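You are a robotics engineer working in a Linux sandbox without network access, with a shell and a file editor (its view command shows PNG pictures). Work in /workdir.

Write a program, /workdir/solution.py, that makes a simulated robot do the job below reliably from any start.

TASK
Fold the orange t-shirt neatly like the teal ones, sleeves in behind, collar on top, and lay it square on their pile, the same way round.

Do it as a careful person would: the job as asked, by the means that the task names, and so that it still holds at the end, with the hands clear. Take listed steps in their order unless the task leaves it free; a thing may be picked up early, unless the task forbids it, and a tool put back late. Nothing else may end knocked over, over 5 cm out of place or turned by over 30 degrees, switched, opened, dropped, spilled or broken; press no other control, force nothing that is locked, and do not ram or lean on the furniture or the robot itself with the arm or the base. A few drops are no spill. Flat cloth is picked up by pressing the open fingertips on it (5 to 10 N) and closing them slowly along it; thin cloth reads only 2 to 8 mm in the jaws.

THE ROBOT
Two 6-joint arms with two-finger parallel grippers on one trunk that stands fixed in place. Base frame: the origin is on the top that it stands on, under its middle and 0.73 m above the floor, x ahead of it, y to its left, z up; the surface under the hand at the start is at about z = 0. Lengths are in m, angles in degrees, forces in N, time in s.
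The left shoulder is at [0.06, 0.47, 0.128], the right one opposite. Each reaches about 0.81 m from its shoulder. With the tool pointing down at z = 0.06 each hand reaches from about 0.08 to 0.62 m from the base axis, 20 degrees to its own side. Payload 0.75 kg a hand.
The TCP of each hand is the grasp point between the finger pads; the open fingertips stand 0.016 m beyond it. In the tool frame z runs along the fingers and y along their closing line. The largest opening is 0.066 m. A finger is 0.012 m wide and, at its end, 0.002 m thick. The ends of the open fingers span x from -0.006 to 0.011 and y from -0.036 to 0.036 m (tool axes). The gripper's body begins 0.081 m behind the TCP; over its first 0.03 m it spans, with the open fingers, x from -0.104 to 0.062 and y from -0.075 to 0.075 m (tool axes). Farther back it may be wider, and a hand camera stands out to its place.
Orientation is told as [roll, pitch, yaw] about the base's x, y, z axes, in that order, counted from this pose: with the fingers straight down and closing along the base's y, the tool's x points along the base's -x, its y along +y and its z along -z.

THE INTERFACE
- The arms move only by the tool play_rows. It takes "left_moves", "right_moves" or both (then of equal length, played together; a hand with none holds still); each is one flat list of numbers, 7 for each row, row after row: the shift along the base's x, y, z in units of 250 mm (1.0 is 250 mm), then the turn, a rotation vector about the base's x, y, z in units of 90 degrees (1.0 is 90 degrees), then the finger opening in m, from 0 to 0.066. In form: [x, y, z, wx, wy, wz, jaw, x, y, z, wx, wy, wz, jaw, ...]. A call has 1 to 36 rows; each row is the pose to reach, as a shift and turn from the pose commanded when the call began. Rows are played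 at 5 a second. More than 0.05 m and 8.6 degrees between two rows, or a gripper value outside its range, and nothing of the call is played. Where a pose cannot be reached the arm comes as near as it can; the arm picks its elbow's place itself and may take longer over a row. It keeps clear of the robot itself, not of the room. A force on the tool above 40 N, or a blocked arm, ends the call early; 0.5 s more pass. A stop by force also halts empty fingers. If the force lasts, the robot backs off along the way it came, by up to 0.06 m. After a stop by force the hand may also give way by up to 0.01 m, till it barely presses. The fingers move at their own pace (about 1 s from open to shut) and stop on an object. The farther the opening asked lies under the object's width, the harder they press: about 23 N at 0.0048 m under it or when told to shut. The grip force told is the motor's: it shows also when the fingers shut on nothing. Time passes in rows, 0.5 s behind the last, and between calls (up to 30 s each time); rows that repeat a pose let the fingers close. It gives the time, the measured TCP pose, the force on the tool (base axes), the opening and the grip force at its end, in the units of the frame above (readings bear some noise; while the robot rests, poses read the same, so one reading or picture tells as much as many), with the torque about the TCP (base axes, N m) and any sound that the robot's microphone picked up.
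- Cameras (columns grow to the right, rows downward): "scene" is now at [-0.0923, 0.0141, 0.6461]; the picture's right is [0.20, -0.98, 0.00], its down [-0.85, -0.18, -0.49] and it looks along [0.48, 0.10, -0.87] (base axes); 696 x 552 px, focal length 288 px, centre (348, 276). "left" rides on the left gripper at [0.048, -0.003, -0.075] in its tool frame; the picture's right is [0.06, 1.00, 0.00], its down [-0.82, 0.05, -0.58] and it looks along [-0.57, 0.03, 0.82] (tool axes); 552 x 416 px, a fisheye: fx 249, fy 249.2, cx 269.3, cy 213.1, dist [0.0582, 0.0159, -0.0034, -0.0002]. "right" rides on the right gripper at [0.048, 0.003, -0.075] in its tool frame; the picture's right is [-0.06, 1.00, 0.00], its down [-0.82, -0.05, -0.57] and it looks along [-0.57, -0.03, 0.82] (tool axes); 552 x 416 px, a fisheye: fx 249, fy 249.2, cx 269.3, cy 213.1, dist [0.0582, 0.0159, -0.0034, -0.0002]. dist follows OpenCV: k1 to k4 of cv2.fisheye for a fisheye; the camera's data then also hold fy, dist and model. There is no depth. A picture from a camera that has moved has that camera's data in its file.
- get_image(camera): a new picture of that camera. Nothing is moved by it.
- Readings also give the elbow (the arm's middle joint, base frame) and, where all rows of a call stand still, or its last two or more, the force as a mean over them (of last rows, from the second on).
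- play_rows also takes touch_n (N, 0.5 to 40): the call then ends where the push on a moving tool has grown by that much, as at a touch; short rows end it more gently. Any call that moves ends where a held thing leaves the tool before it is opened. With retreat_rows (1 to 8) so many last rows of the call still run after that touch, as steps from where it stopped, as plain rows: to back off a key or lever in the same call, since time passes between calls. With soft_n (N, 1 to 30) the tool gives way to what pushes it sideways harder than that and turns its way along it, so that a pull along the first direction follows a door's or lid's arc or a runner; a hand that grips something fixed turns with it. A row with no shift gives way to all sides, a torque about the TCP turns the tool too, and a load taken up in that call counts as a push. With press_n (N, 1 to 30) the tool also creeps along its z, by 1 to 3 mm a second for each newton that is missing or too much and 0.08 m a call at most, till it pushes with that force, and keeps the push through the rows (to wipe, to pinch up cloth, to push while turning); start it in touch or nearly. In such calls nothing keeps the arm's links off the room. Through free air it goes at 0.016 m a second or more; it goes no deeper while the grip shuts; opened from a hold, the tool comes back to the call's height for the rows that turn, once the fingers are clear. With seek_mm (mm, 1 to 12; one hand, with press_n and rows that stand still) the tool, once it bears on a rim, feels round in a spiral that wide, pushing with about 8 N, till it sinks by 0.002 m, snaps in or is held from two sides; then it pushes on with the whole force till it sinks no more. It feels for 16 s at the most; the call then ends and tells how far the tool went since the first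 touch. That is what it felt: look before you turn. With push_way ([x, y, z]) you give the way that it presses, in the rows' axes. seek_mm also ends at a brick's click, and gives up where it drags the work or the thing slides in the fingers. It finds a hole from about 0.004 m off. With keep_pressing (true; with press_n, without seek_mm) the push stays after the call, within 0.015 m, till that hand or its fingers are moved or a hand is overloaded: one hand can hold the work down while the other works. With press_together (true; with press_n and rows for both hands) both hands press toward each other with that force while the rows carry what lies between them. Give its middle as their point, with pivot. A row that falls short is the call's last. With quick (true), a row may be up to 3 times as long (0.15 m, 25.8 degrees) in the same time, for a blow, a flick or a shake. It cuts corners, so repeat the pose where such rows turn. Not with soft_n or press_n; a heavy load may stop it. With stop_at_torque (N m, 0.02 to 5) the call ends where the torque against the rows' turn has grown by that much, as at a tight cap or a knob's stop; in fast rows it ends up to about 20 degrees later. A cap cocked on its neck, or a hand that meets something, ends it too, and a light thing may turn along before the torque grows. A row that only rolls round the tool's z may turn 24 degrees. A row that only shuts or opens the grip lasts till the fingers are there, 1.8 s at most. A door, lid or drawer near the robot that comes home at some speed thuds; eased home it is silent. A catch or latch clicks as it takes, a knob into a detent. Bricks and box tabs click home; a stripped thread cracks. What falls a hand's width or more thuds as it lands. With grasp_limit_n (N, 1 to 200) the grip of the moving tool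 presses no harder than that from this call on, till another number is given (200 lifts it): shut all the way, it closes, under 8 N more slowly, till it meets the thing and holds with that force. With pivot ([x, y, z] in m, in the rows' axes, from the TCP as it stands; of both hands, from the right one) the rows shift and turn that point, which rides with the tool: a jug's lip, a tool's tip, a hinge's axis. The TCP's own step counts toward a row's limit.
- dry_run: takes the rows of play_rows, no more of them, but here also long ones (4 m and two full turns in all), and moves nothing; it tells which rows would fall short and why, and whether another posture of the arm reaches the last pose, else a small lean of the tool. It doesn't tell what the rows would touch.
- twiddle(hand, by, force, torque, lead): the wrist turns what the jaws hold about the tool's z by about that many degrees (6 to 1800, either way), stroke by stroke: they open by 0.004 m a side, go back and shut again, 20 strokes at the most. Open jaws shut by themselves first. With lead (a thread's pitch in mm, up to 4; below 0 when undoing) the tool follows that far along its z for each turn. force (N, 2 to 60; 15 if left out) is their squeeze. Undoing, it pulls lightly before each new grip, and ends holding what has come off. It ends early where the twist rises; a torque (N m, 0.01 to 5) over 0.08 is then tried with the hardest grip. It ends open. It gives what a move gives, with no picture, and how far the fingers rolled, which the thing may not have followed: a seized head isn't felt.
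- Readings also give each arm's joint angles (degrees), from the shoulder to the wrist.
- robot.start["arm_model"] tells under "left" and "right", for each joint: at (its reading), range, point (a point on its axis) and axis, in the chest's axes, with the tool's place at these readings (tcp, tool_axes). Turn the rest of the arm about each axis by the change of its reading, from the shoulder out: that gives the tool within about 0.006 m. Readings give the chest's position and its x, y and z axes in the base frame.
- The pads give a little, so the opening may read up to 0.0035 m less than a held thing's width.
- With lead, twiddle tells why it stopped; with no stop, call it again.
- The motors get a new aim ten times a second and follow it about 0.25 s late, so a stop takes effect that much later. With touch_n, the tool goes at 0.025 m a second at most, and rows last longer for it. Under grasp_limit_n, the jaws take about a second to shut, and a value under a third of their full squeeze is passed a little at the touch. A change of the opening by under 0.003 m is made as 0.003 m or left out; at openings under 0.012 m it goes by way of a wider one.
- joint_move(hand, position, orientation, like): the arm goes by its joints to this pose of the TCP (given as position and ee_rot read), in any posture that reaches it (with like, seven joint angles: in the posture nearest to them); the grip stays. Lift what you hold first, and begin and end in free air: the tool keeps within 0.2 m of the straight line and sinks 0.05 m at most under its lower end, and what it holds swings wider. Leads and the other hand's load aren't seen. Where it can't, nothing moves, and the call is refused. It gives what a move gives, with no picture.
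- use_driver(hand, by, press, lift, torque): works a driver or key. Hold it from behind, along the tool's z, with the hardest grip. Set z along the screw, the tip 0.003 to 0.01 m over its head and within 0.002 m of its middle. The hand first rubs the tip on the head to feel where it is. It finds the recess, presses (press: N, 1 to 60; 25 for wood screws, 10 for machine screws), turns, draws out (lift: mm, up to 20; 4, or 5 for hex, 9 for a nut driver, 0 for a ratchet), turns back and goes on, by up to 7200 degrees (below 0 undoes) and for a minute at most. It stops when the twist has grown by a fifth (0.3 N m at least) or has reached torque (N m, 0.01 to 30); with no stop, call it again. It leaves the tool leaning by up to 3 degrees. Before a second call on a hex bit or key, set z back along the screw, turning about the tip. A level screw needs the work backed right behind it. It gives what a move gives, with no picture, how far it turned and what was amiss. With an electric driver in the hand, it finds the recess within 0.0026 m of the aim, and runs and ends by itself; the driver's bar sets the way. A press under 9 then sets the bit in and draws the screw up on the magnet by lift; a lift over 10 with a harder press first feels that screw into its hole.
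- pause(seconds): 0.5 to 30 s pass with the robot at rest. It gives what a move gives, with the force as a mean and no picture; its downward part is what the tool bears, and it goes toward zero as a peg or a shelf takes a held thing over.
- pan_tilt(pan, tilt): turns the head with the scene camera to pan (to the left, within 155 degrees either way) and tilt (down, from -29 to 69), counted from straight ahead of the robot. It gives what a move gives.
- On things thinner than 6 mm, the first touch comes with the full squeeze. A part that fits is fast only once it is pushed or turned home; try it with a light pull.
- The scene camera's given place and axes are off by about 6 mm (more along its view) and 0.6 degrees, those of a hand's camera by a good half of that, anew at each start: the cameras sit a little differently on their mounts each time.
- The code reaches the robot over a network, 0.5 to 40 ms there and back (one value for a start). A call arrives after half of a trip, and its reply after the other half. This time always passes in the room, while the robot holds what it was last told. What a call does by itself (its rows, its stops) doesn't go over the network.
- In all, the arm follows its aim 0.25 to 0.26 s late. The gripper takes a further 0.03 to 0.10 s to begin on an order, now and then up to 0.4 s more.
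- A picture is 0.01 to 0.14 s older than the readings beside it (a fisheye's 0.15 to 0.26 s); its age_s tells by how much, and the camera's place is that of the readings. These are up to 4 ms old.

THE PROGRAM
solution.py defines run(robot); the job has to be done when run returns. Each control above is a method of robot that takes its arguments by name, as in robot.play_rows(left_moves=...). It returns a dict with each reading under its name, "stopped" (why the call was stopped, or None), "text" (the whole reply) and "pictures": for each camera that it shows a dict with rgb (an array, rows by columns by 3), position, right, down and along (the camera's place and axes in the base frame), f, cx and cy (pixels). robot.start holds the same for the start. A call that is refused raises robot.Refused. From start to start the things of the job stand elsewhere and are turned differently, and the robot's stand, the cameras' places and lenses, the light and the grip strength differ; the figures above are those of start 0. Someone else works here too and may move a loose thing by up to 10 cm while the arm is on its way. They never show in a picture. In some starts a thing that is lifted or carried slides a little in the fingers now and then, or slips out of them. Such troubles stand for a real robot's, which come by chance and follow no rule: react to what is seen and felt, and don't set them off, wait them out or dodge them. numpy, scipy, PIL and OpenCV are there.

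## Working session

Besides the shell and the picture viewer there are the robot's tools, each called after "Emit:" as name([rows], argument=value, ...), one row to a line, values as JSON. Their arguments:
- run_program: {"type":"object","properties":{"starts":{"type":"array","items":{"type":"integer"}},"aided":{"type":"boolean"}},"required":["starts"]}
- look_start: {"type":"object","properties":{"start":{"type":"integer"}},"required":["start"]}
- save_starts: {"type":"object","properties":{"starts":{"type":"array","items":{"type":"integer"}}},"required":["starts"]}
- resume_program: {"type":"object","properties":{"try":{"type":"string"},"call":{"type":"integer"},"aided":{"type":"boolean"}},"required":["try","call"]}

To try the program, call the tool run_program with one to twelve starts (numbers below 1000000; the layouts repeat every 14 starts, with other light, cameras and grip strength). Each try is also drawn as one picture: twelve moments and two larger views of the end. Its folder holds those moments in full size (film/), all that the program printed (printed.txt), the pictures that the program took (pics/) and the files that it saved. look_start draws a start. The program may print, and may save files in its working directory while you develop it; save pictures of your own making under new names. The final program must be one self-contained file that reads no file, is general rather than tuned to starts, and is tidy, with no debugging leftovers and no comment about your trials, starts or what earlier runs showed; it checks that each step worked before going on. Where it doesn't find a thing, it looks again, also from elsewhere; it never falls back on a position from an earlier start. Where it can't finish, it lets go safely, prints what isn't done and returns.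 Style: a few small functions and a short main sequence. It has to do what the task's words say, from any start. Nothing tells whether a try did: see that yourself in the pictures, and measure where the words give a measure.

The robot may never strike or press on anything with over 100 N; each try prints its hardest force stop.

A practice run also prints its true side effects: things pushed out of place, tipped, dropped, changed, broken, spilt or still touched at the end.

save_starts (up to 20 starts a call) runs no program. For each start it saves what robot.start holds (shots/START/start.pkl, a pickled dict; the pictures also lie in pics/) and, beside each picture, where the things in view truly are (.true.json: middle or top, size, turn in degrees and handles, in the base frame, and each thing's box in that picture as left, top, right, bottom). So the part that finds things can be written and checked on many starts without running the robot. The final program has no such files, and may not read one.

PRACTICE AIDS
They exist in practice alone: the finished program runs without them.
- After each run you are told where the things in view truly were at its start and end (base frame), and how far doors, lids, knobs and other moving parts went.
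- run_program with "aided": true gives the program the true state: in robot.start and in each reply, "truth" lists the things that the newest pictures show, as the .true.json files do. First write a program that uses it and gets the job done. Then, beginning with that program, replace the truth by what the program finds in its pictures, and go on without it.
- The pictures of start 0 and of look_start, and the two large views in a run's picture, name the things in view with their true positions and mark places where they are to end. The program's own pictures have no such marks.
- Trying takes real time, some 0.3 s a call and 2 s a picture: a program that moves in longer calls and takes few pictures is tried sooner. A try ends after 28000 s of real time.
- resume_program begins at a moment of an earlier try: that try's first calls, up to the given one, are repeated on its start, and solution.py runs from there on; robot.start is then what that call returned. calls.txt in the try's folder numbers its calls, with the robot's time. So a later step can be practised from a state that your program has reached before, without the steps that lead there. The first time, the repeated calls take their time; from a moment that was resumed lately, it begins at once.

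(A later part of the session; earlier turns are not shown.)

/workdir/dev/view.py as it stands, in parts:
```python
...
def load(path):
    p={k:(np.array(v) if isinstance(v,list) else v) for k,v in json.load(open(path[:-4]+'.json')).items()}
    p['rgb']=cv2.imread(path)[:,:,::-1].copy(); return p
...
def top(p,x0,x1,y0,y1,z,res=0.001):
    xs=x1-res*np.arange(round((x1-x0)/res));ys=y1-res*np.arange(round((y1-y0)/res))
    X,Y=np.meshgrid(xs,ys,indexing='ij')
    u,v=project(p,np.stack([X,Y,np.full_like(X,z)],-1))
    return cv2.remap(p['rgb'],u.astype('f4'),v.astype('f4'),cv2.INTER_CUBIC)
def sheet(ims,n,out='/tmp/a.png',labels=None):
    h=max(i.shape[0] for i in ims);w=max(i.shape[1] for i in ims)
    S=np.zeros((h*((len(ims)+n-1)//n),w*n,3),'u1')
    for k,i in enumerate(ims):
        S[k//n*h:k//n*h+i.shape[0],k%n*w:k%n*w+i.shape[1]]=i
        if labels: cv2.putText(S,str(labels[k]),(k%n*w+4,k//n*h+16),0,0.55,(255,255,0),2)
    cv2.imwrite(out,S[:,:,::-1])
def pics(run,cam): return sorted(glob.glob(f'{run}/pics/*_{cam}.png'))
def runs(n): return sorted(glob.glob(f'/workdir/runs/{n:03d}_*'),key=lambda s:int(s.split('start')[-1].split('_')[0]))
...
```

```bash
cd /workdir && for k in 3 5 10; do echo "=== $k"; grep -v "truth teal" runs/012_start$k/log.txt | cut -c1-230; done
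```

```text
=== 3
3 A 0.15 0.15 0.22
see teal 2.0 [387, 437] 8.1 [215, 183] fill 0.932 notch -1
   truth orange [291, 0, 2] corners [[397, 256, 3], [54, 159, 2], [65, -174, 2], [415, -248, 3]] own [[54, 159, 2], [65, -174, 2], [415, -248, 3], [397, 256, 3]] neck [494, 7, 2] top 0.008
see orange 2.0 [284, 6] 2.4 [453, 336] fill 1.061 notch 13
   truth orange [291, 0, 2] corners [[397, 256, 3], [54, 159, 2], [65, -174, 2], [415, -248, 3]] own [[54, 159, 2], [65, -174, 2], [415, -248, 3], [397, 256, 3]] neck [494, 7, 2] top 0.008
  align left [13.3 15.8  0.4] [ 0.5 -0.1  0.4] [0.6 0.8] 176
  align right [ 9.6 -5.4 -4.2] [-2.2  0.   1.7] [0.7 0.9] 183
press t=7.5 l tip=[430, 87, 9] aim=[428, 88, -9] rot=[-1.7, -36.5, 3.1] F=[-0.7, -0.7, 12.1] gap=0.0472 gf=0.1
press t=7.5 r tip=[96, 98, 3] aim=[95, 95, -9] rot=[1.3, 14.4, 2.5] F=[2.9, 8.3, 15.5] gap=0.0484 gf=0.0
shut t=9.8 l tip=[429, 87, 9] aim=[428, 88, -1] rot=[-0.8, -36.6, 1.9] F=[0.4, 0.8, 8.4] gap=0.0039 gf=33.1
shut t=9.8 r tip=[96, 94, 3] aim=[95, 95, -1] rot=[0.7, 14.4, 2.2] F=[-1.2, -9.8, 3.9] gap=0.0035 gf=33.1
down t=14.2 l tip=[428, 104, 12] aim=[431, 106, 15] rot=[0.4, -35.2, 1.5] F=[2.4, -8.6, 2.4] gap=0.0039 gf=32.8
down t=14.2 r tip=[95, 108, 16] aim=[90, 113, 15] rot=[1.1, 13.9, 2.2] F=[-0.9, -14.3, -2.1] gap=0.0035 gf=32.8
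see orange 23.4 [283, 7] 1.3 [442, 262] fill 1.026 notch -13
   truth orange [292, 8, 5] corners [[475, 129, 18], [62, 122, 4], [66, -134, 2], [416, -208, 2]] own [[63, 76, 2], [66, -134, 2], [416, -208, 2], [389, 0, 1]] neck [490, 45, 2] top 0.025
  align left [ 9.4 17.5 -1. ] [ 2.  -1.3  0.2] [0.9 1.3] 194
  align right [15.5 -1.7 -2.7] [-4.8 -1.  -3.4] [0.6 1.1] 172
press t=28.2 r tip=[428, -39, 8] aim=[425, -40, -9] rot=[1.5, -36.6, 0.7] F=[-0.2, 1.3, 11.0] gap=0.048 gf=0.0
press t=28.2 l tip=[104, -68, 4] aim=[104, -67, -9] rot=[-1.1, 14.1, 1.2] F=[1.7, -6.3, 14.2] gap=0.048 gf=0.1
shut t=30.5 r tip=[426, -38, 8] aim=[425, -40, -1] rot=[0.8, -36.5, 1.9] F=[0.0, -1.7, 8.7] gap=0.0051 gf=20.4
shut t=30.5 l tip=[104, -67, 4] aim=[104, -67, -1] rot=[-0.8, 14.2, 1.5] F=[-0.5, 3.4, 5.6] gap=0.0059 gf=4.1
down t=34.9 l tip=[103, -66, 16] aim=[100, -72, 15] rot=[-0.1, 13.9, 1.8] F=[-1.6, 11.5, -0.1] gap=0.0031 gf=33.2
down t=34.9 r tip=[425, -42, 11] aim=[429, -45, 15] rot=[-0.7, -35.1, 2.4] F=[2.5, 9.2, 3.5] gap=0.0047 gf=20.1
see orange 40.5 [281, 27] 1.6 [436, 196] fill 0.963 notch 2
   truth orange [291, 19, 8] corners [[465, 119, 1], [63, 121, 2], [80, -97, 14], [476, -64, 3]] own [[61, 74, 2], [83, -41, 2], [393, 41, 5], [386, -9, 1]] neck [485, 29, 10] top 0.03
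  align left [-8.7 10.6  9. ] [ 2.8 -1.6  2.7] [0.6 1.2] 133
  align right [-2.3  1.3 -0.2] [-3.5  0.4  1.3] [0.8 1.8] 112
press t=46.2 l tip=[270, 76, 10] aim=[270, 80, -7] rot=[-0.3, -28.9, -88.8] F=[-0.9, 0.7, 14.4] gap=0.0503 gf=0.0
press t=46.2 r tip=[269, -35, 10] aim=[268, -39, -7] rot=[0.3, -28.8, 92.0] F=[-0.1, -0.7, 14.0] gap=0.0503 gf=0.1
shut t=48.7 l tip=[272, 78, 10] aim=[270, 80, 1] rot=[-0.8, -28.5, -87.9] F=[1.0, -1.9, 8.2] gap=0.007 gf=12.6
shut t=48.7 r tip=[270, -36, 10] aim=[268, -39, 1] rot=[0.6, -28.3, 91.0] F=[0.1, 0.6, 8.7] gap=0.0066 gf=23.5
down t=55.0 l tip=[161, 80, 34] aim=[160, 79, 22] rot=[-0.8, -28.0, -88.3] F=[1.8, -0.2, 4.2] gap=0.0066 gf=10.9
down t=55.0 r tip=[159, -44, 29] aim=[158, -44, 22] rot=[1.0, -27.7, 91.6] F=[1.1, 1.6, 2.4] gap=0.0062 gf=23.9
work [440, 60] 8.035363234445615 stage [173, 22]
see orange 60.9 [250, 23] -0.6 [225, 218] fill 0.903 notch 12
   truth orange [234, 17, 14] corners [[340, 122, 5], [146, 108, 22], [141, -75, 19], [340, -92, 2]] own [[237, 85, 1], [234, -35, 1], [284, 42, 9], [274, 1, 5]] neck [357, 13, 2] top 0.041
  align left [-5.7 16.6  2.9] [ 1.8 -4.5  1. ] [1. 2.] 174
press t=64.7 l tip=[257, 8, 11] aim=[256, 7, 2] rot=[-0.4, -1.0, 44.9] F=[0.0, -1.0, 4.2] gap=0.0659 gf=0.0
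press t=65.5 l tip=[257, 8, 9] aim=[256, 7, -2] rot=[-0.6, -1.0, 44.9] F=[1.7, -2.6, 9.4] gap=0.0659 gf=0.0
turned t=70.8 l tip=[185, 8, 10] aim=[178, 6, -2] rot=[-0.2, -0.6, -125.1] F=[0.1, 5.8, 11.2] gap=0.0659 gf=0.0
see teal 75.7 [387, 437] 8.1 [216, 183] fill 0.93 notch 0
   truth orange [212, 23, 14] corners [[257, 145, 17], [74, 85, 2], [166, -115, 3], [326, -31, 21]] own [[239, -42, 1], [187, 69, 2], [173, -22, 11], [170, 15, 2]] neck [100, -18, 4] top 0.042
  align left [-2.   2.2  7.9] [-2.8 -0.3 -0.6] [0.7 1.2] 82
pushed t=84.1 l tip=[429, 156, 20] aim=[429, 151, 10] rot=[-0.8, -21.0, -81.4] F=[-5.6, 8.8, 8.9] gap=0.0644 gf=0.0
see teal 87.7 [451, 75] 10.6 [219, 178] fill 0.931 notch -2
   truth orange [212, 23, 14] corners [[257, 145, 17], [74, 85, 2], [166, -115, 3], [326, -31, 21]] own [[239, -42, 1], [187, 69, 2], [173, -22, 11], [170, 15, 2]] neck [100, -18, 4] top 0.042
see orange 87.7 [197, 22] 24.0 [234, 216] fill 0.912 notch -1
   truth orange [212, 23, 14] corners [[257, 145, 17], [74, 85, 2], [166, -115, 3], [326, -31, 21]] own [[239, -42, 1], [187, 69, 2], [173, -22, 11], [170, 15, 2]] neck [100, -18, 4] top 0.042
  align left [ 6.7 15.6  0. ] [3.5 7.5 0.2] [1.  2.2] 113
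  align right [ 0.7 13.7 -5.2] [-7.1  2.6  3. ] [1.4 3.2] 156
press t=93.8 l tip=[264, 104, 14] aim=[260, 108, -7] rot=[-1.1, -29.4, -65.2] F=[-0.1, 1.8, 16.4] gap=0.053 gf=0.4
press t=93.8 r tip=[324, 3, 36] aim=[318, -7, -7] rot=[-3.2, -30.1, 116.5] F=[-1.2, -0.5, 25.1] gap=0.0523 gf=0.1
press t=94.5 l tip=[264, 104, 13] aim=[260, 108, -2] rot=[-1.3, -29.3, -64.9] F=[-0.4, 1.7, 14.6] gap=0.053 gf=0.5
press t=94.5 r tip=[320, -3, 12] aim=[318, -7, -2] rot=[0.4, -28.8, 113.2] F=[2.1, 1.7, 11.2] gap=0.0523 gf=0.0
shut t=97.0 l tip=[260, 105, 15] aim=[260, 108, 5] rot=[-1.1, -28.2, -65.8] F=[0.6, -3.5, 6.0] gap=0.0066 gf=26.0
shut t=97.0 r tip=[315, -4, 13] aim=[318, -7, 6] rot=[1.3, -28.3, 113.7] F=[1.4, 4.2, 8.4] gap=0.0055 gf=23.7
press t=98.2 r tip=[319, -6, 11] aim=[318, -7, -4] rot=[0.9, -28.2, 113.4] F=[2.3, 0.3, 13.8] gap=0.0523 gf=1.1
shut t=100.7 r tip=[316, -4, 12] aim=[318, -7, 3] rot=[1.0, -28.7, 113.4] F=[-0.8, 0.5, 10.0] gap=0.0051 gf=23.4
press t=102.4 r tip=[320, -4, 12] aim=[318, -7, -6] rot=[0.3, -28.6, 113.7] F=[1.4, -0.5, 12.4] gap=0.0519 gf=0.1
shut t=104.9 r tip=[316, -3, 12] aim=[318, -7, 2] rot=[0.7, -28.8, 113.7] F=[-2.2, 0.0, 10.9] gap=0.0051 gf=23.5
laid t=110.0 l tip=[527, 143, 67] aim=[531, 143, 64] rot=[-18.6, -26.0, -71.1] F=[-12.9, 5.1, -0.9] gap=0.0066 gf=25.4
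laid t=110.0 r tip=[555, 15, 60] aim=[561, 15, 64] rot=[-19.0, -44.7, 115.5] F=[-12.7, -7.7, 1.0] gap=0.0047 gf=21.6
see orange 115.5 [454, 75] 11.7 [252, 223] fill 0.878 notch 3
   truth orange [463, 65, 49] corners [[541, 176, 57], [340, 151, 55], [397, -63, 32], [574, -10, 41]] own [[389, -28, 49], [357, 136, 51], [409, 37, 49], [417, 57, 47]] neck [351, 40, 42] top 0.075
  align left [-10.9  22.2   0.8] [-1.8  4.  -0.9] [0.9 1.3] 70
pushed t=124.6 l tip=[408, 321, 4] aim=[413, 322, 10] rot=[1.0, -22.2, 98.9] F=[6.8, -5.3, -1.6] gap=0.064 gf=0.0
see orange 128.5 [391, 432] -172.5 [249, 223] fill 0.908 notch 8
   truth orange [403, 425, 49] corners [[490, 530, 55], [287, 519, 57], [321, 308, 38], [504, 336, 49]] own [[321, 338, 50], [303, 503, 51], [346, 401, 49], [357, 420, 47]] neck [289, 409, 42] top 0.074
=== 5
5 A2 0.15 0.165 0.22
see teal 2.5 [329, 398] 12.5 [214, 185] fill 0.932 notch -2
   truth orange [291, 0, 2] corners [[397, 256, 3], [54, 159, 2], [65, -174, 2], [415, -248, 3]] own [[54, 159, 2], [65, -174, 2], [415, -248, 3], [397, 256, 3]] neck [494, 7, 2] top 0.008
see orange 2.5 [285, 3] 2.8 [455, 340] fill 1.059 notch 12
   truth orange [291, 0, 2] corners [[397, 256, 3], [54, 159, 2], [65, -174, 2], [415, -248, 3]] own [[54, 159, 2], [65, -174, 2], [415, -248, 3], [397, 256, 3]] neck [494, 7, 2] top 0.008
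  align left [14.7 11.2  1.8] [-1.2 -0.5 -0.4] [0.6 0.8] 177
  align right [ 2.3 -5.5 -2.1] [-0.5 -2.3  0.8] [0.8 1. ] 161
press t=7.3 l tip=[431, 90, 8] aim=[428, 91, -9] rot=[-1.1, -36.4, 2.6] F=[0.1, -0.8, 11.5] gap=0.0475 gf=0.5
press t=7.3 r tip=[102, 94, 11] aim=[101, 91, -9] rot=[1.7, 14.2, 2.6] F=[2.1, 5.4, 21.2] gap=0.0479 gf=0.8
press t=8.0 l tip=[431, 90, 7] aim=[428, 91, -10] rot=[-1.0, -36.5, 2.5] F=[-0.2, -1.3, 12.1] gap=0.0475 gf=0.0
press t=8.0 r tip=[102, 93, 11] aim=[101, 91, -4] rot=[1.7, 14.2, 2.6] F=[0.7, -0.6, 14.5] gap=0.0475 gf=0.6
shut t=10.8 l tip=[430, 90, 8] aim=[428, 91, -2] rot=[-0.8, -36.4, 2.2] F=[0.5, -0.5, 7.5] gap=0.0034 gf=33.2
shut t=10.8 r tip=[102, 93, 11] aim=[101, 91, 4] rot=[1.7, 14.3, 2.5] F=[1.6, 6.1, 9.2] gap=0.0034 gf=24.8
down t=15.1 l tip=[428, 110, 11] aim=[431, 112, 15] rot=[0.6, -35.1, 1.9] F=[3.2, -8.3, 2.3] gap=0.0034 gf=33.3
down t=15.1 r tip=[100, 108, 18] aim=[96, 112, 15] rot=[1.6, 14.0, 2.6] F=[-1.2, -12.7, 2.5] gap=0.0034 gf=25.2
see orange 21.4 [282, 5] 1.2 [448, 258] fill 1.02 notch -15
   truth orange [289, 9, 5] corners [[500, 97, 9], [58, 121, 13], [61, -127, 2], [409, -207, 2]] own [[56, 70, 2], [61, -127, 2], [409, -207, 2], [384, -6, 1]] neck [488, 45, 2] top 0.024
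  align left [ 4.  18.3  2.2] [ 0.8 -1.9  1.7] [0.7 1. ] 153
  align right [8.1 8.7 1.1] [-3.2 -1.9 -0.9] [0.7 1.2] 180
press t=26.1 r tip=[435, -52, 5] aim=[434, -55, -9] rot=[1.5, -35.9, 0.9] F=[-0.8, 0.5, 9.7] gap=0.0479 gf=0.1
press t=26.1 l tip=[103, -73, 5] aim=[105, -71, -9] rot=[-1.1, 14.0, 1.3] F=[-0.2, -2.3, 9.3] gap=0.0483 gf=0.0
shut t=28.4 r tip=[435, -54, 5] aim=[434, -55, -1] rot=[0.7, -36.0, 1.6] F=[-0.4, -0.1, 7.9] gap=0.0076 gf=4.9
shut t=28.4 l tip=[104, -71, 5] aim=[105, -71, -1] rot=[-0.7, 14.2, 1.4] F=[-1.6, 9.3, 4.7] gap=0.0034 gf=32.7
down t=32.9 l tip=[103, -73, 17] aim=[101, -76, 15] rot=[0.1, 14.0, 1.4] F=[-1.1, 12.5, 0.0] gap=0.0038 gf=33.1
down t=32.9 r tip=[434, -58, 8] aim=[438, -59, 15] rot=[-0.3, -34.8, 2.2] F=[3.9, 8.9, 2.6] gap=0.0042 gf=30.9
see orange 38.1 [278, 16] 2.3 [440, 197] fill 0.964 notch 13
   truth orange [289, 13, 7] corners [[476, 101, 7], [63, 114, 11], [69, -98, 11], [470, -75, 7]] own [[56, 59, 2], [62, -56, 2], [391, 62, 5], [398, -40, 1]] neck [485, 14, 2] top 0.026
  align left [-2.5 13.7 20.8] [ 0.3 -1.8  2.3] [ 1.4 10. ] 148
  align right [ 2.  -6.2  1.5] [-4.  -2.6  2.3] [0.4 0.9] 79
press t=43.7 l tip=[264, 62, 10] aim=[263, 66, -7] rot=[-0.2, -29.0, -88.2] F=[-0.4, 1.0, 11.3] gap=0.0479 gf=1.3
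press t=43.7 r tip=[266, -40, 14] aim=[264, -42, -7] rot=[0.6, -28.9, 91.6] F=[-2.1, -6.8, 18.6] gap=0.0486 gf=1.0
shut t=46.2 l tip=[265, 65, 10] aim=[263, 66, 1] rot=[-0.9, -28.3, -87.3] F=[3.0, -3.5, 9.4] gap=0.0072 gf=12.0
shut t=46.2 r tip=[265, -38, 13] aim=[264, -42, 1] rot=[0.6, -28.5, 91.9] F=[-0.6, 1.0, 10.2] gap=0.0068 gf=10.6
down t=52.9 l tip=[154, 64, 33] aim=[153, 64, 22] rot=[-0.6, -27.6, -88.2] F=[1.2, -2.1, 4.0] gap=0.0068 gf=10.2
down t=52.9 r tip=[155, -50, 30] aim=[154, -48, 22] rot=[0.7, -27.2, 92.7] F=[0.6, 1.3, 3.7] gap=0.0065 gf=9.7
work [350, 100] -4.343729129388244 stage [202, -129]
see orange 59.1 [245, 18] 2.7 [237, 202] fill 0.919 notch 11
   truth orange [228, 15, 14] corners [[342, 114, 7], [137, 104, 30], [149, -84, 11], [349, -76, 7]] own [[250, 59, 1], [250, -41, 1], [278, 53, 14], [271, -27, 9]] neck [356, 24, 2] top 0.04
  align right [-2.7  3.7 -1.4] [ 0.4 -6.6  0.5] [1.1 1.9] 187
press t=63.0 r tip=[248, 14, 14] aim=[248, 14, 2] rot=[0.9, -0.5, -44.9] F=[1.0, 1.2, 11.1] gap=0.0657 gf=0.7
turned t=68.3 r tip=[206, -130, 11] aim=[205, -133, 2] rot=[0.4, -1.1, 127.0] F=[1.4, 4.9, 12.0] gap=0.0654 gf=0.0
see teal 73.1 [328, 398] 12.6 [214, 185] fill 0.929 notch 0
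   truth orange [228, -136, 13] corners [[131, -22, 8], [95, -208, 7], [297, -245, 27], [328, -55, 11]] own [[201, -178, 1], [219, -71, 2], [172, -161, 9], [195, -85, 9]] neck [101, -117, 2] top 0.038
  align left [-0.5  2.6  3.4] [ 0.5 -0.3  0.4] [0.8 1.3] 73
pushed t=81.3 l tip=[355, 196, 17] aim=[358, 191, 10] rot=[-1.3, -20.8, -93.9] F=[-4.6, 4.7, 1.7] gap=0.0657 gf=0.1
see teal 85.2 [357, 106] -0.2 [214, 180] fill 0.937 notch 0
   truth orange [228, -136, 13] corners [[131, -22, 8], [95, -208, 7], [297, -245, 27], [328, -55, 11]] own [[201, -178, 1], [219, -71, 2], [172, -161, 9], [195, -85, 9]] neck [101, -117, 2] top 0.038
see orange 85.2 [213, -132] -10.2 [248, 201] fill 0.95 notch 1
   truth orange [228, -136, 13] corners [[131, -22, 8], [95, -208, 7], [297, -245, 27], [328, -55, 11]] own [[201, -178, 1], [219, -71, 2], [172, -161, 9], [195, -85, 9]] neck [101, -117, 2] top 0.038
  align left [19.7  0.5 -3.3] [ 4.8  6.  -0.2] [1.4 2.3] 108
  align right [12.4  1.7 -3.2] [-2.7  1.7  3.9] [1.  2.3] 99
press t=90.8 l tip=[317, -91, 13] aim=[315, -89, -7] rot=[-0.7, -28.8, -99.6] F=[2.3, 1.2, 12.6] gap=0.0505 gf=0.9
press t=90.8 r tip=[305, -212, 15] aim=[299, -216, -7] rot=[0.3, -29.3, 79.2] F=[-2.0, -5.2, 23.5] gap=0.0532 gf=0.4
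press t=91.5 l tip=[317, -91, 13] aim=[315, -89, -6] rot=[-0.8, -28.8, -99.6] F=[1.2, 1.9, 12.9] gap=0.0505 gf=0.3
press t=91.5 r tip=[304, -212, 15] aim=[299, -216, -2] rot=[0.9, -29.1, 78.1] F=[-0.8, -1.0, 20.6] gap=0.0528 gf=0.1
shut t=94.7 l tip=[312, -93, 13] aim=[315, -89, 2] rot=[-0.9, -28.7, -100.0] F=[-2.0, 1.5, 9.3] gap=0.0068 gf=25.5
shut t=94.7 r tip=[299, -216, 16] aim=[299, -216, 10] rot=[1.6, -27.5, 79.3] F=[1.1, 1.7, 4.6] gap=0.0072 gf=26.6
laid t=102.3 l tip=[438, 173, 68] aim=[445, 171, 64] rot=[-18.7, -26.0, -82.1] F=[-9.0, 3.8, -0.1] gap=0.0065 gf=24.8
laid t=102.3 r tip=[447, 37, 67] aim=[452, 38, 64] rot=[14.5, -31.4, 83.9] F=[0.6, 1.2, 3.0] gap=0.0068 gf=24.4
see orange 108.1 [353, 114] 0.6 [252, 204] fill 0.931 notch 5
   truth orange [366, 110, 51] corners [[461, 201, 70], [259, 212, 41], [258, 3, 54], [464, 10, 55]] own [[276, 66, 48], [288, 197, 46], [310, 85, 51], [315, 144, 47]] neck [243, 101, 43] top 0.073
  align left [-13.2   2.9   3.8] [1.3 2.3 1.9] [0.9 1.9] 81
pushed t=116.0 l tip=[352, 302, 7] aim=[357, 302, 10] rot=[0.9, -22.2, 98.3] F=[7.0, -6.0, -1.9] gap=0.0661 gf=0.1
see orange 120.4 [322, 413] -170.4 [252, 202] fill 0.932 notch 11
   truth orange [338, 406, 51] corners [[418, 511, 68], [216, 491, 42], [247, 285, 55], [451, 322, 56]] own [[257, 347, 48], [247, 481, 43], [288, 372, 51], [283, 432, 47]] neck [218, 379, 43] top 0.073
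=== 10
10 A 0.09 0.14 0.22
see teal 2.3 [348, 408] 8.3 [213, 181] fill 0.935 notch -2
   truth orange [291, 0, 2] corners [[397, 256, 3], [54, 159, 2], [65, -174, 2], [415, -248, 3]] own [[54, 159, 2], [65, -174, 2], [415, -248, 3], [397, 256, 3]] neck [494, 7, 2] top 0.008
see orange 2.3 [290, -7] 2.2 [453, 338] fill 1.062 notch 12
   truth orange [291, 0, 2] corners [[397, 256, 3], [54, 159, 2], [65, -174, 2], [415, -248, 3]] own [[54, 159, 2], [65, -174, 2], [415, -248, 3], [397, 256, 3]] neck [494, 7, 2] top 0.008
  align left [5.4 3.7 0. ] [-2.6  1.6  1.7] [0.5 0.7] 178
  align right [-5.5  4.3  3. ] [ 1.5 -0.8  0.1] [0.7 0.9] 144
press t=7.7 l tip=[445, 85, 10] aim=[442, 87, -9] rot=[-1.2, -36.7, 1.6] F=[0.3, -0.9, 15.8] gap=0.0472 gf=1.1
press t=7.7 r tip=[114, 74, 3] aim=[115, 74, -9] rot=[0.9, 14.4, 1.8] F=[1.7, 8.1, 14.5] gap=0.0473 gf=1.0
shut t=10.0 l tip=[445, 87, 10] aim=[442, 87, -1] rot=[-1.1, -36.5, 2.2] F=[0.2, 2.4, 9.6] gap=0.0035 gf=22.8
shut t=10.0 r tip=[114, 73, 2] aim=[115, 74, -1] rot=[0.9, 14.4, 2.1] F=[0.5, -0.8, 5.7] gap=0.0047 gf=5.2
down t=14.6 l tip=[442, 116, 12] aim=[445, 118, 15] rot=[0.0, -35.1, 1.6] F=[3.5, -6.3, 3.5] gap=0.0035 gf=22.4
down t=14.6 r tip=[112, 98, 15] aim=[110, 104, 15] rot=[-0.1, 14.5, 1.9] F=[-2.4, -15.3, -0.6] gap=0.0042 gf=3.7
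see orange 18.9 [289, -3] 2.2 [446, 256] fill 1.033 notch -13
   truth orange [294, 11, 5] corners [[472, 145, 8], [67, 126, 3], [66, -130, 2], [415, -204, 2]] own [[67, 59, 2], [66, -130, 2], [415, -204, 2], [408, 9, 1]] neck [492, 48, 5] top 0.02
  align left [-4.2 -6.   5.7] [-0.2  1.2  1.1] [0.9 1.3] 195
  align right [ 0.3 10.2  1.1] [-1.1 -1.1 -1.5] [0.6 1. ] 179
press t=23.8 r tip=[450, -62, 7] aim=[448, -63, -9] rot=[0.9, -36.4, 2.4] F=[0.3, 1.4, 10.1] gap=0.0481 gf=0.5
press t=23.8 l tip=[121, -57, -5] aim=[122, -59, -9] rot=[-0.3, 14.1, 2.2] F=[1.4, -2.5, 2.5] gap=0.0485 gf=0.1
press t=25.1 r tip=[451, -62, 7] aim=[448, -63, -11] rot=[0.8, -36.7, 2.6] F=[-1.5, 0.9, 12.4] gap=0.0481 gf=0.0
press t=25.1 l tip=[121, -59, -7] aim=[122, -59, -16] rot=[-0.7, 14.4, 2.4] F=[2.2, -4.8, 12.2] gap=0.0478 gf=0.5
shut t=27.4 r tip=[450, -62, 6] aim=[448, -63, -4] rot=[1.0, -36.3, 2.5] F=[1.5, 0.0, 9.5] gap=0.0036 gf=26.4
shut t=27.4 l tip=[121, -56, -8] aim=[122, -59, -8] rot=[-0.1, 14.6, 2.4] F=[-0.5, 4.1, 1.1] gap=0.0049 gf=7.9
down t=31.8 l tip=[120, -59, 15] aim=[119, -64, 15] rot=[0.2, 14.2, 2.4] F=[-1.8, 10.3, -0.8] gap=0.0048 gf=7.4
down t=31.8 r tip=[449, -66, 8] aim=[453, -67, 15] rot=[-0.7, -35.0, 3.3] F=[4.9, 9.0, 1.3] gap=0.0035 gf=26.3
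see orange 37.4 [285, 14] 3.9 [434, 189] fill 0.986 notch 12
   truth orange [292, 20, 7] corners [[467, 132, 8], [60, 98, 12], [75, -91, 8], [482, -58, 18]] own [[64, 35, 2], [66, -35, 2], [404, 45, 4], [403, -9, 1]] neck [485, 36, 2] top 0.025
  align left [ 6.3 11.7 17.2] [-3.6 -0.1  0.3] [1.2 1.9] 105
  align right [19.1 -2.7  2.6] [-1.  -1.6  0.9] [1.1 1.9] 94
press t=43.2 l tip=[257, 66, 3] aim=[257, 65, -7] rot=[-0.7, -27.8, -86.1] F=[1.0, 1.4, 5.8] gap=0.0482 gf=0.1
press t=43.2 r tip=[253, -48, 6] aim=[253, -48, -7] rot=[1.1, -28.1, 93.6] F=[0.8, 0.4, 9.0] gap=0.0505 gf=0.1
press t=44.5 l tip=[259, 62, 2] aim=[257, 65, -14] rot=[0.1, -28.8, -86.9] F=[0.3, 1.0, 12.4] gap=0.048 gf=1.0
press t=44.5 r tip=[253, -46, 6] aim=[253, -48, -10] rot=[1.0, -28.5, 93.5] F=[1.4, -1.0, 12.9] gap=0.0505 gf=0.1
shut t=47.0 l tip=[258, 64, 1] aim=[257, 65, -6] rot=[-0.6, -28.4, -86.0] F=[2.2, -2.3, 6.8] gap=0.0072 gf=8.2
shut t=47.0 r tip=[252, -47, 6] aim=[253, -48, -3] rot=[0.8, -28.1, 93.9] F=[0.8, 0.8, 8.0] gap=0.0074 gf=11.4
down t=53.2 l tip=[148, 61, 29] aim=[147, 60, 22] rot=[-0.7, -27.3, -86.4] F=[1.0, -0.5, 3.0] gap=0.007 gf=7.1
down t=53.2 r tip=[144, -59, 31] aim=[143, -58, 22] rot=[0.9, -27.5, 93.8] F=[0.8, 1.5, 2.9] gap=0.0071 gf=10.2
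work [436, 60] 20.0 stage [182, -32]
see orange 58.6 [243, 9] 4.0 [242, 201] fill 0.912 notch 13
   truth orange [220, 12, 14] corners [[333, 124, 4], [126, 96, 30], [123, -75, 20], [347, -72, 16]] own [[212, 32, 1], [201, -42, 1], [268, 39, 6], [267, -21, 1]] neck [353, 26, 2] top 0.043
  align right [-5.7  6.5  1.7] [ 3.3 -4.2  0.3] [1.1 1.9] 188
press t=62.9 r tip=[247, 1, 10] aim=[249, 2, 2] rot=[0.5, -0.9, -45.0] F=[0.5, 2.0, 4.3] gap=0.0635 gf=0.1
press t=63.6 r tip=[247, 2, 9] aim=[249, 2, -2] rot=[0.8, -0.8, -45.0] F=[1.3, 3.8, 8.1] gap=0.0635 gf=0.2
turned t=70.6 r tip=[187, -38, 6] aim=[188, -39, -2] rot=[0.6, -0.9, 150.3] F=[0.8, 5.8, 10.6] gap=0.0658 gf=0.2
see teal 75.3 [348, 408] 8.3 [213, 181] fill 0.935 notch -2
   truth orange [200, -29, 13] corners [[286, 69, 19], [65, 36, 15], [101, -155, 4], [304, -99, 28]] own [[210, -46, 1], [213, 29, 1], [154, -61, 5], [147, -2, 1]] neck [71, -60, 2] top 0.043
  align left [13.  -4.  11.6] [-5.1 -3.1  0.2] [1.  1.7] 86
pushed t=83.8 l tip=[390, 158, 16] aim=[391, 152, 10] rot=[-1.1, -20.3, -69.3] F=[-5.0, 5.1, 2.1] gap=0.066 gf=0.0
see teal 87.0 [439, 67] 19.7 [224, 187] fill 0.914 notch -2
   truth orange [200, -29, 13] corners [[286, 69, 19], [65, 36, 15], [101, -155, 4], [304, -99, 28]] own [[210, -46, 1], [213, 29, 1], [154, -61, 5], [147, -2, 1]] neck [71, -60, 2] top 0.043
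see orange 87.0 [189, -42] 9.5 [253, 201] fill 0.92 notch 3
   truth orange [200, -29, 13] corners [[286, 69, 19], [65, 36, 15], [101, -155, 4], [304, -99, 28]] own [[210, -46, 1], [213, 29, 1], [154, -61, 5], [147, -2, 1]] neck [71, -60, 2] top 0.043
  align left [21.6 -0.1  4. ] [-2.8  9.4  1.6] [1.1 2. ] 111
  align right [11.6 -0.8 -3.8] [-5.5  1.5  2.4] [1.8 4.3] 107
press t=92.9 l tip=[269, 38, 7] aim=[270, 40, -7] rot=[-0.7, -28.3, -80.9] F=[-2.2, 1.4, 11.4] gap=0.0518 gf=0.2
press t=92.9 r tip=[303, -84, 11] aim=[301, -86, -7] rot=[0.5, -28.7, 99.1] F=[0.7, -0.3, 14.7] gap=0.0528 gf=0.2
shut t=95.4 l tip=[268, 40, 4] aim=[270, 40, 1] rot=[-1.1, -27.8, -79.9] F=[1.2, -3.1, 6.0] gap=0.0078 gf=19.1
shut t=95.4 r tip=[300, -85, 10] aim=[301, -86, 1] rot=[1.0, -28.0, 99.4] F=[-0.6, 0.4, 8.5] gap=0.0062 gf=20.6
laid t=100.2 l tip=[493, 166, 65] aim=[499, 166, 64] rot=[-18.2, -26.1, -62.2] F=[-7.8, 3.8, -0.6] gap=0.0068 gf=16.7
laid t=100.2 r tip=[548, 42, 66] aim=[553, 42, 64] rot=[-33.8, -42.3, 133.0] F=[2.3, 2.2, 2.9] gap=0.0058 gf=18.7
see orange 106.4 [443, 73] 23.5 [271, 206] fill 0.921 notch 8
   truth orange [448, 84, 51] corners [[519, 202, 60], [304, 113, 48], [393, -64, 42], [572, 31, 56]] own [[382, 47, 51], [360, 137, 49], [415, 41, 54], [387, 95, 46]] neck [340, 20, 37] top 0.075
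  align left [-10.2  -8.4  -1.3] [-0.7  4.9  1.7] [1.1 1.4] 52
pushed t=115.7 l tip=[368, 322, 7] aim=[372, 323, 10] rot=[0.3, -21.9, 98.1] F=[5.2, -4.9, -1.4] gap=0.0653 gf=0.1
see orange 120.2 [324, 412] 15.3 [265, 198] fill 0.906 notch 7
   truth orange [332, 427, 51] corners [[421, 531, 61], [203, 493, 36], [254, 291, 37], [445, 353, 54]] own [[260, 403, 51], [254, 496, 49], [292, 390, 54], [274, 449, 46]] neck [215, 382, 37] top 0.074
```

View /workdir/runs/012_start3/film.png

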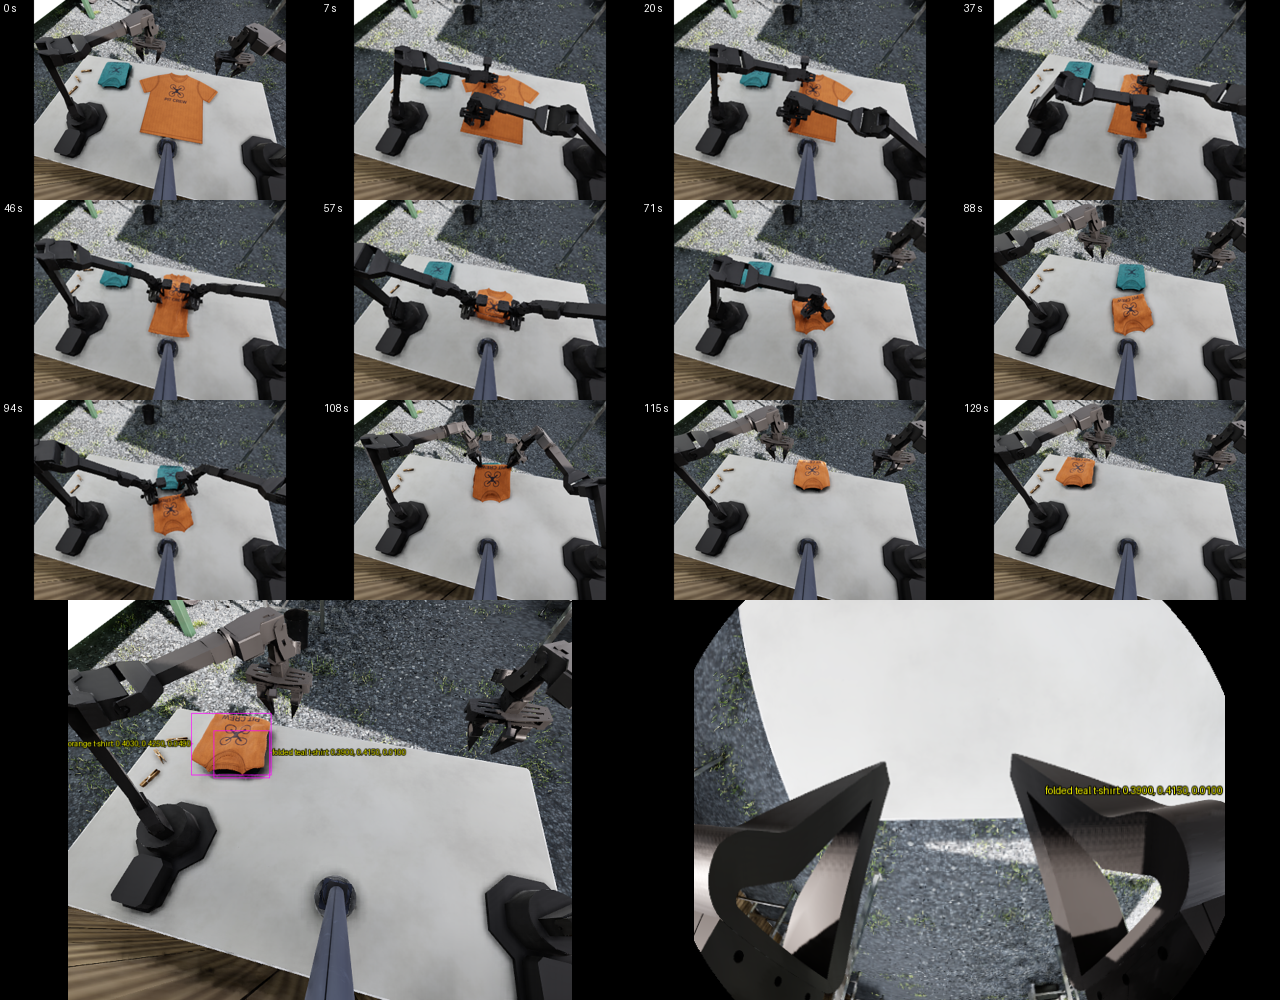

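```bash
cd /workdir && for k in 0 1 2 4 6 7 8 9 11; do echo "=== $k"; grep -E "^see|^[0-9]|TROUBLE|!!|FAILED|^work|^laid" runs/012_start$k/log.txt | cut -c1-250; done; ls runs/012_start3/pics | grep png
```

```text
=== 0
0 B 0.11 0.15 0.19
see teal 2.4 [320, 411] -18.8 [213, 188] fill 0.939 notch -1
see orange 2.4 [289, -11] 1.6 [452, 335] fill 1.066 notch 11
see orange 24.8 [287, 3] -0.0 [446, 258] fill 1.02 notch -15
see orange 41.6 [281, 19] 1.0 [436, 190] fill 0.98 notch 13
work [293, 120] 8.0 stage [328, -128]
see orange 61.8 [219, 15] -1.1 [237, 193] fill 0.925 notch 13
see teal 77.8 [320, 411] -18.8 [214, 187] fill 0.939 notch -1
   !! 85.9 stopped in row 19 (left hand): the force on the tool passed its limit at 40 N (the readings are from after the stop); the commanded pose is now the measured one ['stops so far: 1, the hardest at 40 N', 'stopped in row 19 (left hand): the f
TROUBLE stopped in row 19 (left hand): the force on the tool passed its limit at 40 N (the readings are from after the stop); the commanded pose is now the measured one
=== 1
1 A 0.12 0.165 0.19
see teal 2.3 [302, 397] 20.8 [209, 178] fill 0.931 notch -1
see orange 2.3 [278, 6] 2.2 [439, 329] fill 1.059 notch 11
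see orange 18.6 [273, 0] -0.8 [436, 247] fill 1.006 notch -14
see orange 35.2 [271, 16] -2.2 [430, 180] fill 0.965 notch 10
  ALIGN FAILED
work [428, 60] 20.0 stage [174, -32]
see orange 56.6 [200, 19] -0.1 [260, 198] fill 0.949 notch 10
see teal 73.6 [302, 397] 20.9 [209, 178] fill 0.933 notch -1
see teal 84.8 [413, 58] 16.5 [215, 174] fill 0.921 notch -4
see orange 84.8 [180, -31] -12.9 [270, 200] fill 0.906 notch -4
TROUBLE the fingers did not get hold of the cloth
=== 2
2 B 0.14 0.18 0.19
see teal 2.4 [278, 392] -6.6 [212, 186] fill 0.942 notch -1
see orange 2.4 [273, 13] 2.1 [446, 331] fill 1.065 notch 12
see orange 19.8 [271, 11] 0.6 [434, 260] fill 1.023 notch -16
see orange 38.8 [266, 29] 3.3 [430, 192] fill 0.978 notch 11
work [281, 120] 8.0 stage [316, -128]
see orange 59.0 [184, 19] -1.1 [277, 210] fill 0.919 notch 12
see teal 76.2 [278, 393] -6.3 [212, 185] fill 0.944 notch -1
see teal 87.6 [288, 127] 12.8 [214, 177] fill 0.926 notch -2
see orange 87.6 [315, -117] -16.9 [289, 210] fill 0.896 notch 9
laid t=107.7 l tip=[331, 233, 61] aim=[334, 232, 64] rot=[-19.5, 0.7, 12.6] F=[6.3, -5.5, -0.6] gap=0.003 gf=33.4
laid t=107.7 r tip=[213, 190, 62] aim=[211, 195, 64] rot=[20.3, -40.5, 0.5] F=[0.6, -14.9, 1.0] gap=0.0026 gf=33.1
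see orange 112.0 [296, 125] 29.5 [264, 249] fill 0.885 notch 4
   !! 115.8 out of reach ['left hand out of reach, approached as far as the arm can: row 15 (row 15: joint 6 at its end (1 is at the shoulder); short by 0.004 m and 2.0 degrees)']
TROUBLE out of reach
=== 4
4 D 0.26 0.165 0.19
see teal 3.0 [280, 310] 23.4 [217, 184] fill 0.93 notch 0
see orange 3.0 [296, -95] 2.3 [456, 339] fill 1.064 notch 13
see orange 23.1 [289, 6] 3.1 [450, 261] fill 1.03 notch -12
see orange 41.8 [288, 27] 4.6 [443, 186] fill 0.973 notch 13
work [320, 120] 0.6231492086983543 stage [323, -130]
see orange 62.7 [222, 29] 7.8 [238, 208] fill 0.909 notch 10
see teal 76.7 [280, 310] 23.4 [218, 184] fill 0.927 notch 0
   !! 80.8 out of reach ["left hand out of reach, approached as far as the arm can: row 3 (row 3: the arm would meet the robot's body; short by 0.008 m and 0.0 degrees)"]
TROUBLE out of reach
=== 6
6 C 0.245 0.14 0.19
see teal 2.5 [307, 425] 14.1 [217, 185] fill 0.927 notch -2
see orange 2.5 [287, -3] 1.8 [451, 337] fill 1.068 notch 10
see orange 20.6 [279, 1] -1.4 [443, 258] fill 1.021 notch -12
see orange 37.7 [274, 14] -1.2 [434, 197] fill 0.975 notch 11
work [324, 120] -8.0 stage [289, -128]
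see orange 56.9 [207, 20] 0.8 [239, 206] fill 0.926 notch 13
see teal 71.6 [308, 425] 14.0 [216, 185] fill 0.932 notch -2
see teal 84.2 [327, 113] -3.0 [216, 178] fill 0.934 notch -1
see orange 84.2 [301, -130] -17.1 [249, 207] fill 0.92 notch 3
laid t=104.1 l tip=[260, 209, 74] aim=[264, 212, 64] rot=[-5.5, -6.1, -3.2] F=[-0.5, -4.5, 1.7] gap=0.0058 gf=5.4
laid t=104.1 r tip=[248, 28, 63] aim=[249, 28, 64] rot=[4.1, -5.3, -3.1] F=[0.2, 4.2, -0.8] gap=0.0032 gf=32.8
see orange 108.1 [352, 100] -14.9 [310, 239] fill 0.75 notch 20
see orange 120.7 [323, 438] 16.9 [302, 237] fill 0.76 notch 18
=== 7
7 B 0.09 0.165 0.19
see teal 2.6 [282, 417] -0.2 [212, 186] fill 0.936 notch -1
see orange 2.6 [276, 0] 2.1 [449, 336] fill 1.064 notch 12
see orange 19.4 [273, 4] 0.6 [442, 257] fill 1.028 notch -12
see orange 36.5 [270, 17] 2.5 [432, 198] fill 0.969 notch 5
work [302, 120] 8.0 stage [337, -128]
see orange 60.3 [207, 16] 3.4 [250, 217] fill 0.915 notch 11
see teal 76.3 [282, 418] 0.0 [212, 184] fill 0.944 notch -1
see teal 88.3 [300, 132] 6.9 [214, 178] fill 0.935 notch -2
see orange 88.3 [335, -117] -6.8 [265, 220] fill 0.89 notch 5
TROUBLE the fingers did not get hold of the cloth
=== 8
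8 A2 0.17 0.18 0.22
see teal 2.2 [354, 429] -2.7 [212, 182] fill 0.932 notch -2
see orange 2.2 [288, -3] 2.7 [453, 337] fill 1.064 notch 13
see orange 19.2 [288, 6] 1.5 [444, 261] fill 1.025 notch -17
see orange 35.6 [285, 24] 2.4 [439, 188] fill 0.978 notch 11
work [350, 100] 1.3573342478828474 stage [226, -143]
see orange 55.9 [239, 22] -0.4 [250, 216] fill 0.909 notch 14
see teal 71.2 [354, 429] -2.7 [212, 182] fill 0.933 notch -2
see teal 83.2 [355, 104] 4.7 [214, 177] fill 0.938 notch 0
see orange 83.2 [236, -147] -5.2 [267, 216] fill 0.906 notch -5
TROUBLE the fingers did not get hold of the cloth
=== 9
9 C 0.235 0.15 0.19
see teal 2.4 [298, 368] -6.9 [206, 177] fill 0.944 notch -1
see orange 2.4 [267, -11] 2.0 [439, 332] fill 1.062 notch 11
see orange 19.3 [266, 2] 0.3 [430, 252] fill 1.032 notch -13
see orange 36.4 [262, 11] 1.9 [428, 187] fill 0.973 notch 12
work [300, 120] 8.0 stage [335, -128]
see orange 55.7 [190, 6] 2.0 [253, 192] fill 0.928 notch 8
see teal 72.4 [298, 368] -6.9 [206, 177] fill 0.944 notch -1
see teal 83.7 [298, 119] 9.5 [208, 174] fill 0.932 notch -1
see orange 83.7 [325, -132] 3.1 [266, 193] fill 0.926 notch 5
TROUBLE the fingers did not get hold of the cloth
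=== 11
11 D 0.275 0.15 0.19
see teal 2.4 [367, 431] -17.0 [211, 188] fill 0.937 notch -2
see orange 2.4 [284, 5] 2.1 [449, 335] fill 1.064 notch 12
see orange 19.5 [282, 3] 1.5 [441, 260] fill 1.024 notch -14
see orange 35.9 [277, 21] 3.8 [433, 183] fill 0.976 notch 12
work [320, 120] -0.09750589453968317 stage [320, -130]
see orange 55.8 [212, 21] 4.1 [246, 190] fill 0.917 notch 11
see teal 69.4 [367, 431] -17.2 [211, 188] fill 0.937 notch -2
see teal 82.1 [295, 136] -5.3 [213, 177] fill 0.935 notch -1
see orange 82.1 [320, -127] -2.9 [257, 190] fill 0.928 notch 2
laid t=98.6 l tip=[404, 186, 68] aim=[411, 182, 64] rot=[-18.7, -26.1, -87.3] F=[-7.2, 3.7, -0.6] gap=0.006 gf=14.4
laid t=98.6 r tip=[387, 59, 66] aim=[392, 60, 64] rot=[18.0, -26.0, 77.1] F=[-10.3, -10.2, -0.3] gap=0.007 gf=17.1
see orange 103.7 [298, 138] -0.5 [256, 215] fill 0.893 notch 3
see orange 115.8 [383, 422] -27.7 [251, 208] fill 0.924 notch 4
000_left.png
000_right.png
000_scene.png
003_scene.png
004_scene.png
006_left.png
007_right.png
016_scene.png
018_left.png
019_right.png
027_scene.png
029_left.png
030_right.png
036_scene.png
041_scene.png
043_left.png
049_scene.png
051_left.png
055_scene.png
056_scene.png
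058_left.png
059_right.png
071_scene.png
073_scene.png
074_left.png
075_right.png
078_scene.png
080_left.png
084_scene.png
```

```bash
cd /workdir && cat > /tmp/s1.py <<'E'
import sys; sys.path.insert(0,'/workdir/dev')
from view import *
ims=[];lab=[]
for r in runs(12)[:6]:
    P=pics(r,'scene')
    for i in (3,4,6,8,9):
        if i<len(P):
            ims.append(top(load(P[i]),0.02,0.56,-0.29,0.22,0.012,0.002));lab.append(r.split('start')[1]+':'+os.path.basename(P[i])[:3])
        else: ims.append(np.zeros((10,10,3),'u1'));lab.append('')
sheet(ims,5,labels=lab)
E
python3 /tmp/s1.py
```

```text
(no output)
```

View /tmp/a.png

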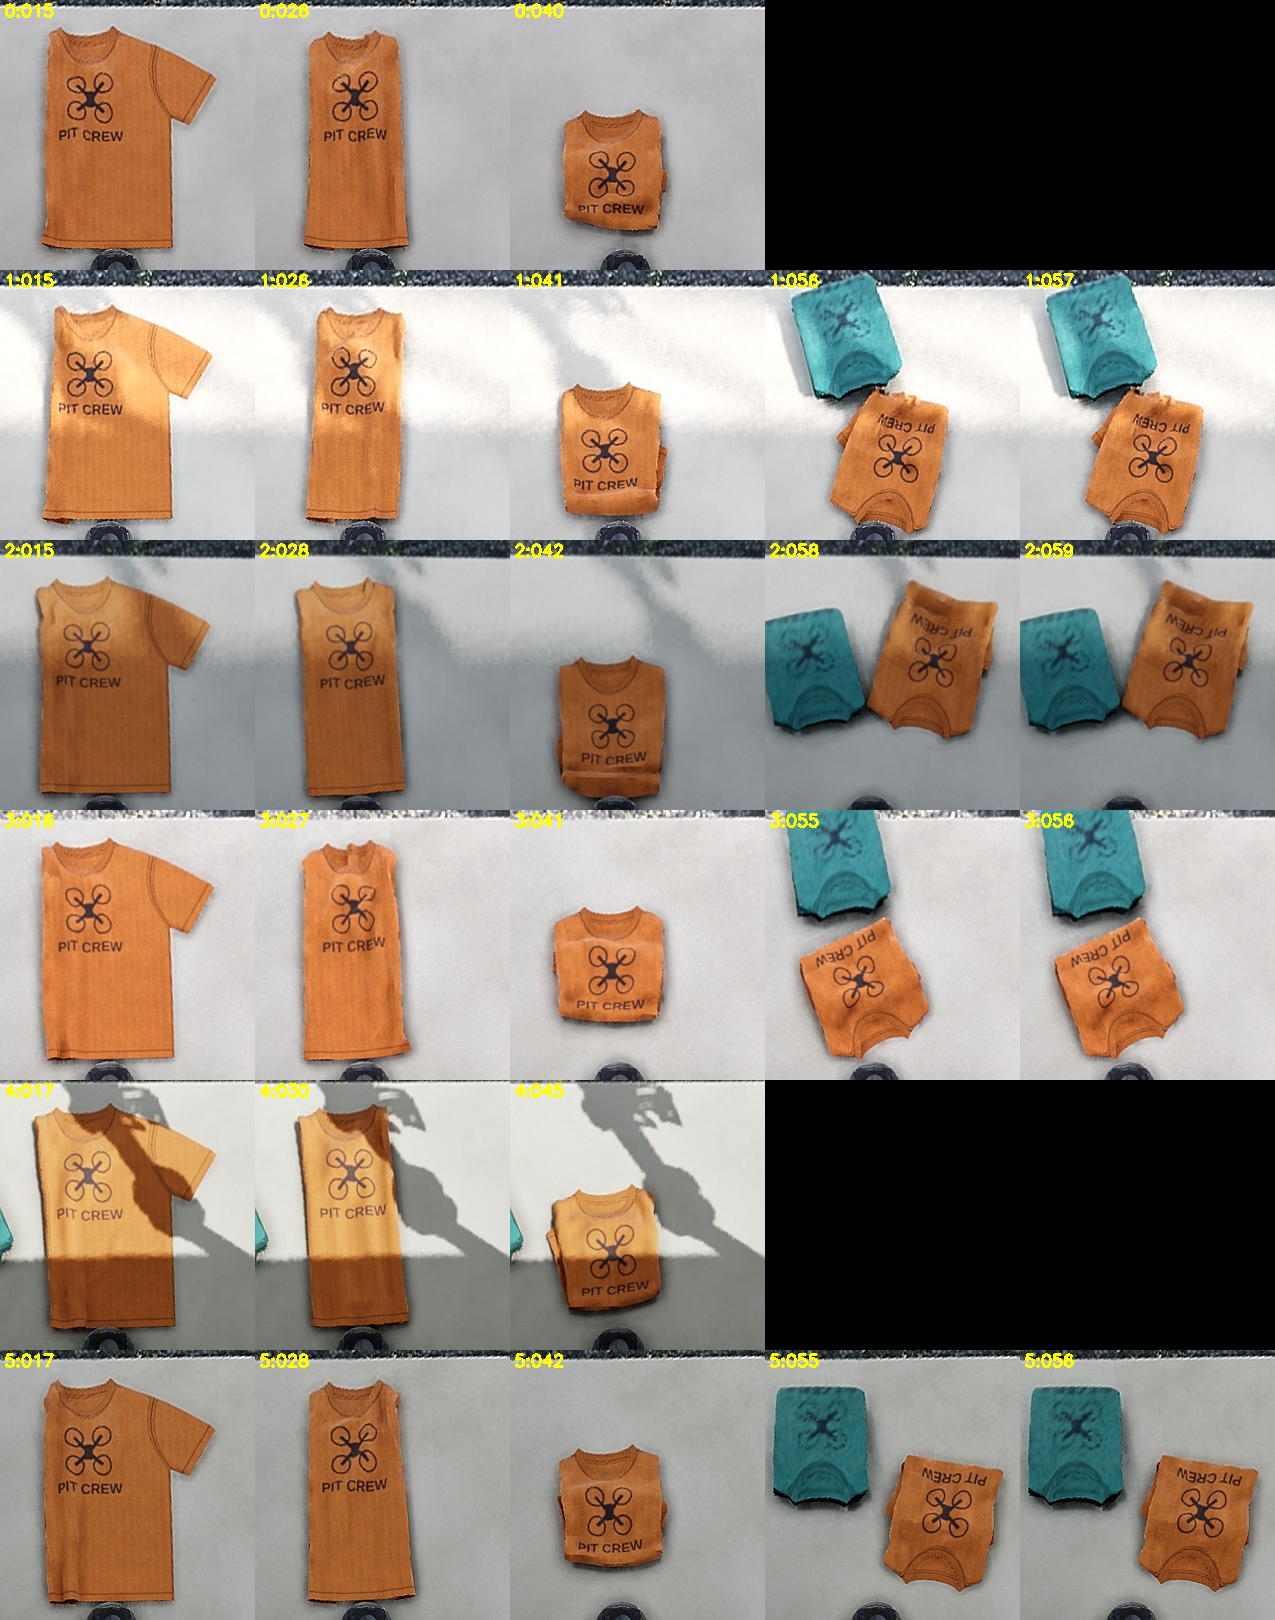

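```bash
cd /workdir && cat > /tmp/s1.py <<'E'
import sys; sys.path.insert(0,'/workdir/dev')
from view import *
ims=[];lab=[]
for r in runs(12)[6:]:
    P=pics(r,'scene')
    for i in (4,5,6,8,-2):
        if i<len(P):
            ims.append(top(load(P[i]),0.02,0.56,-0.29,0.22,0.012,0.002));lab.append(r.split('start')[1]+':'+os.path.basename(P[i])[:3])
        else: ims.append(np.zeros((10,10,3),'u1'));lab.append('')
sheet(ims,5,labels=lab)
ims=[];lab=[]
for r in runs(12):
    k=int(r.split('start')[1])
    if k not in (3,5,10,11): continue
    P=pics(r,'scene')
    for i in (-4,-3,-2):
        ims.append(load(P[i])['rgb'][40:400,130:560]);lab.append(r.split('start')[1]+':'+os.path.basename(P[i])[:3])
sheet(ims,3,'/tmp/b.png',labels=lab)
E
python3 /tmp/s1.py
```

```text
(no output)
```

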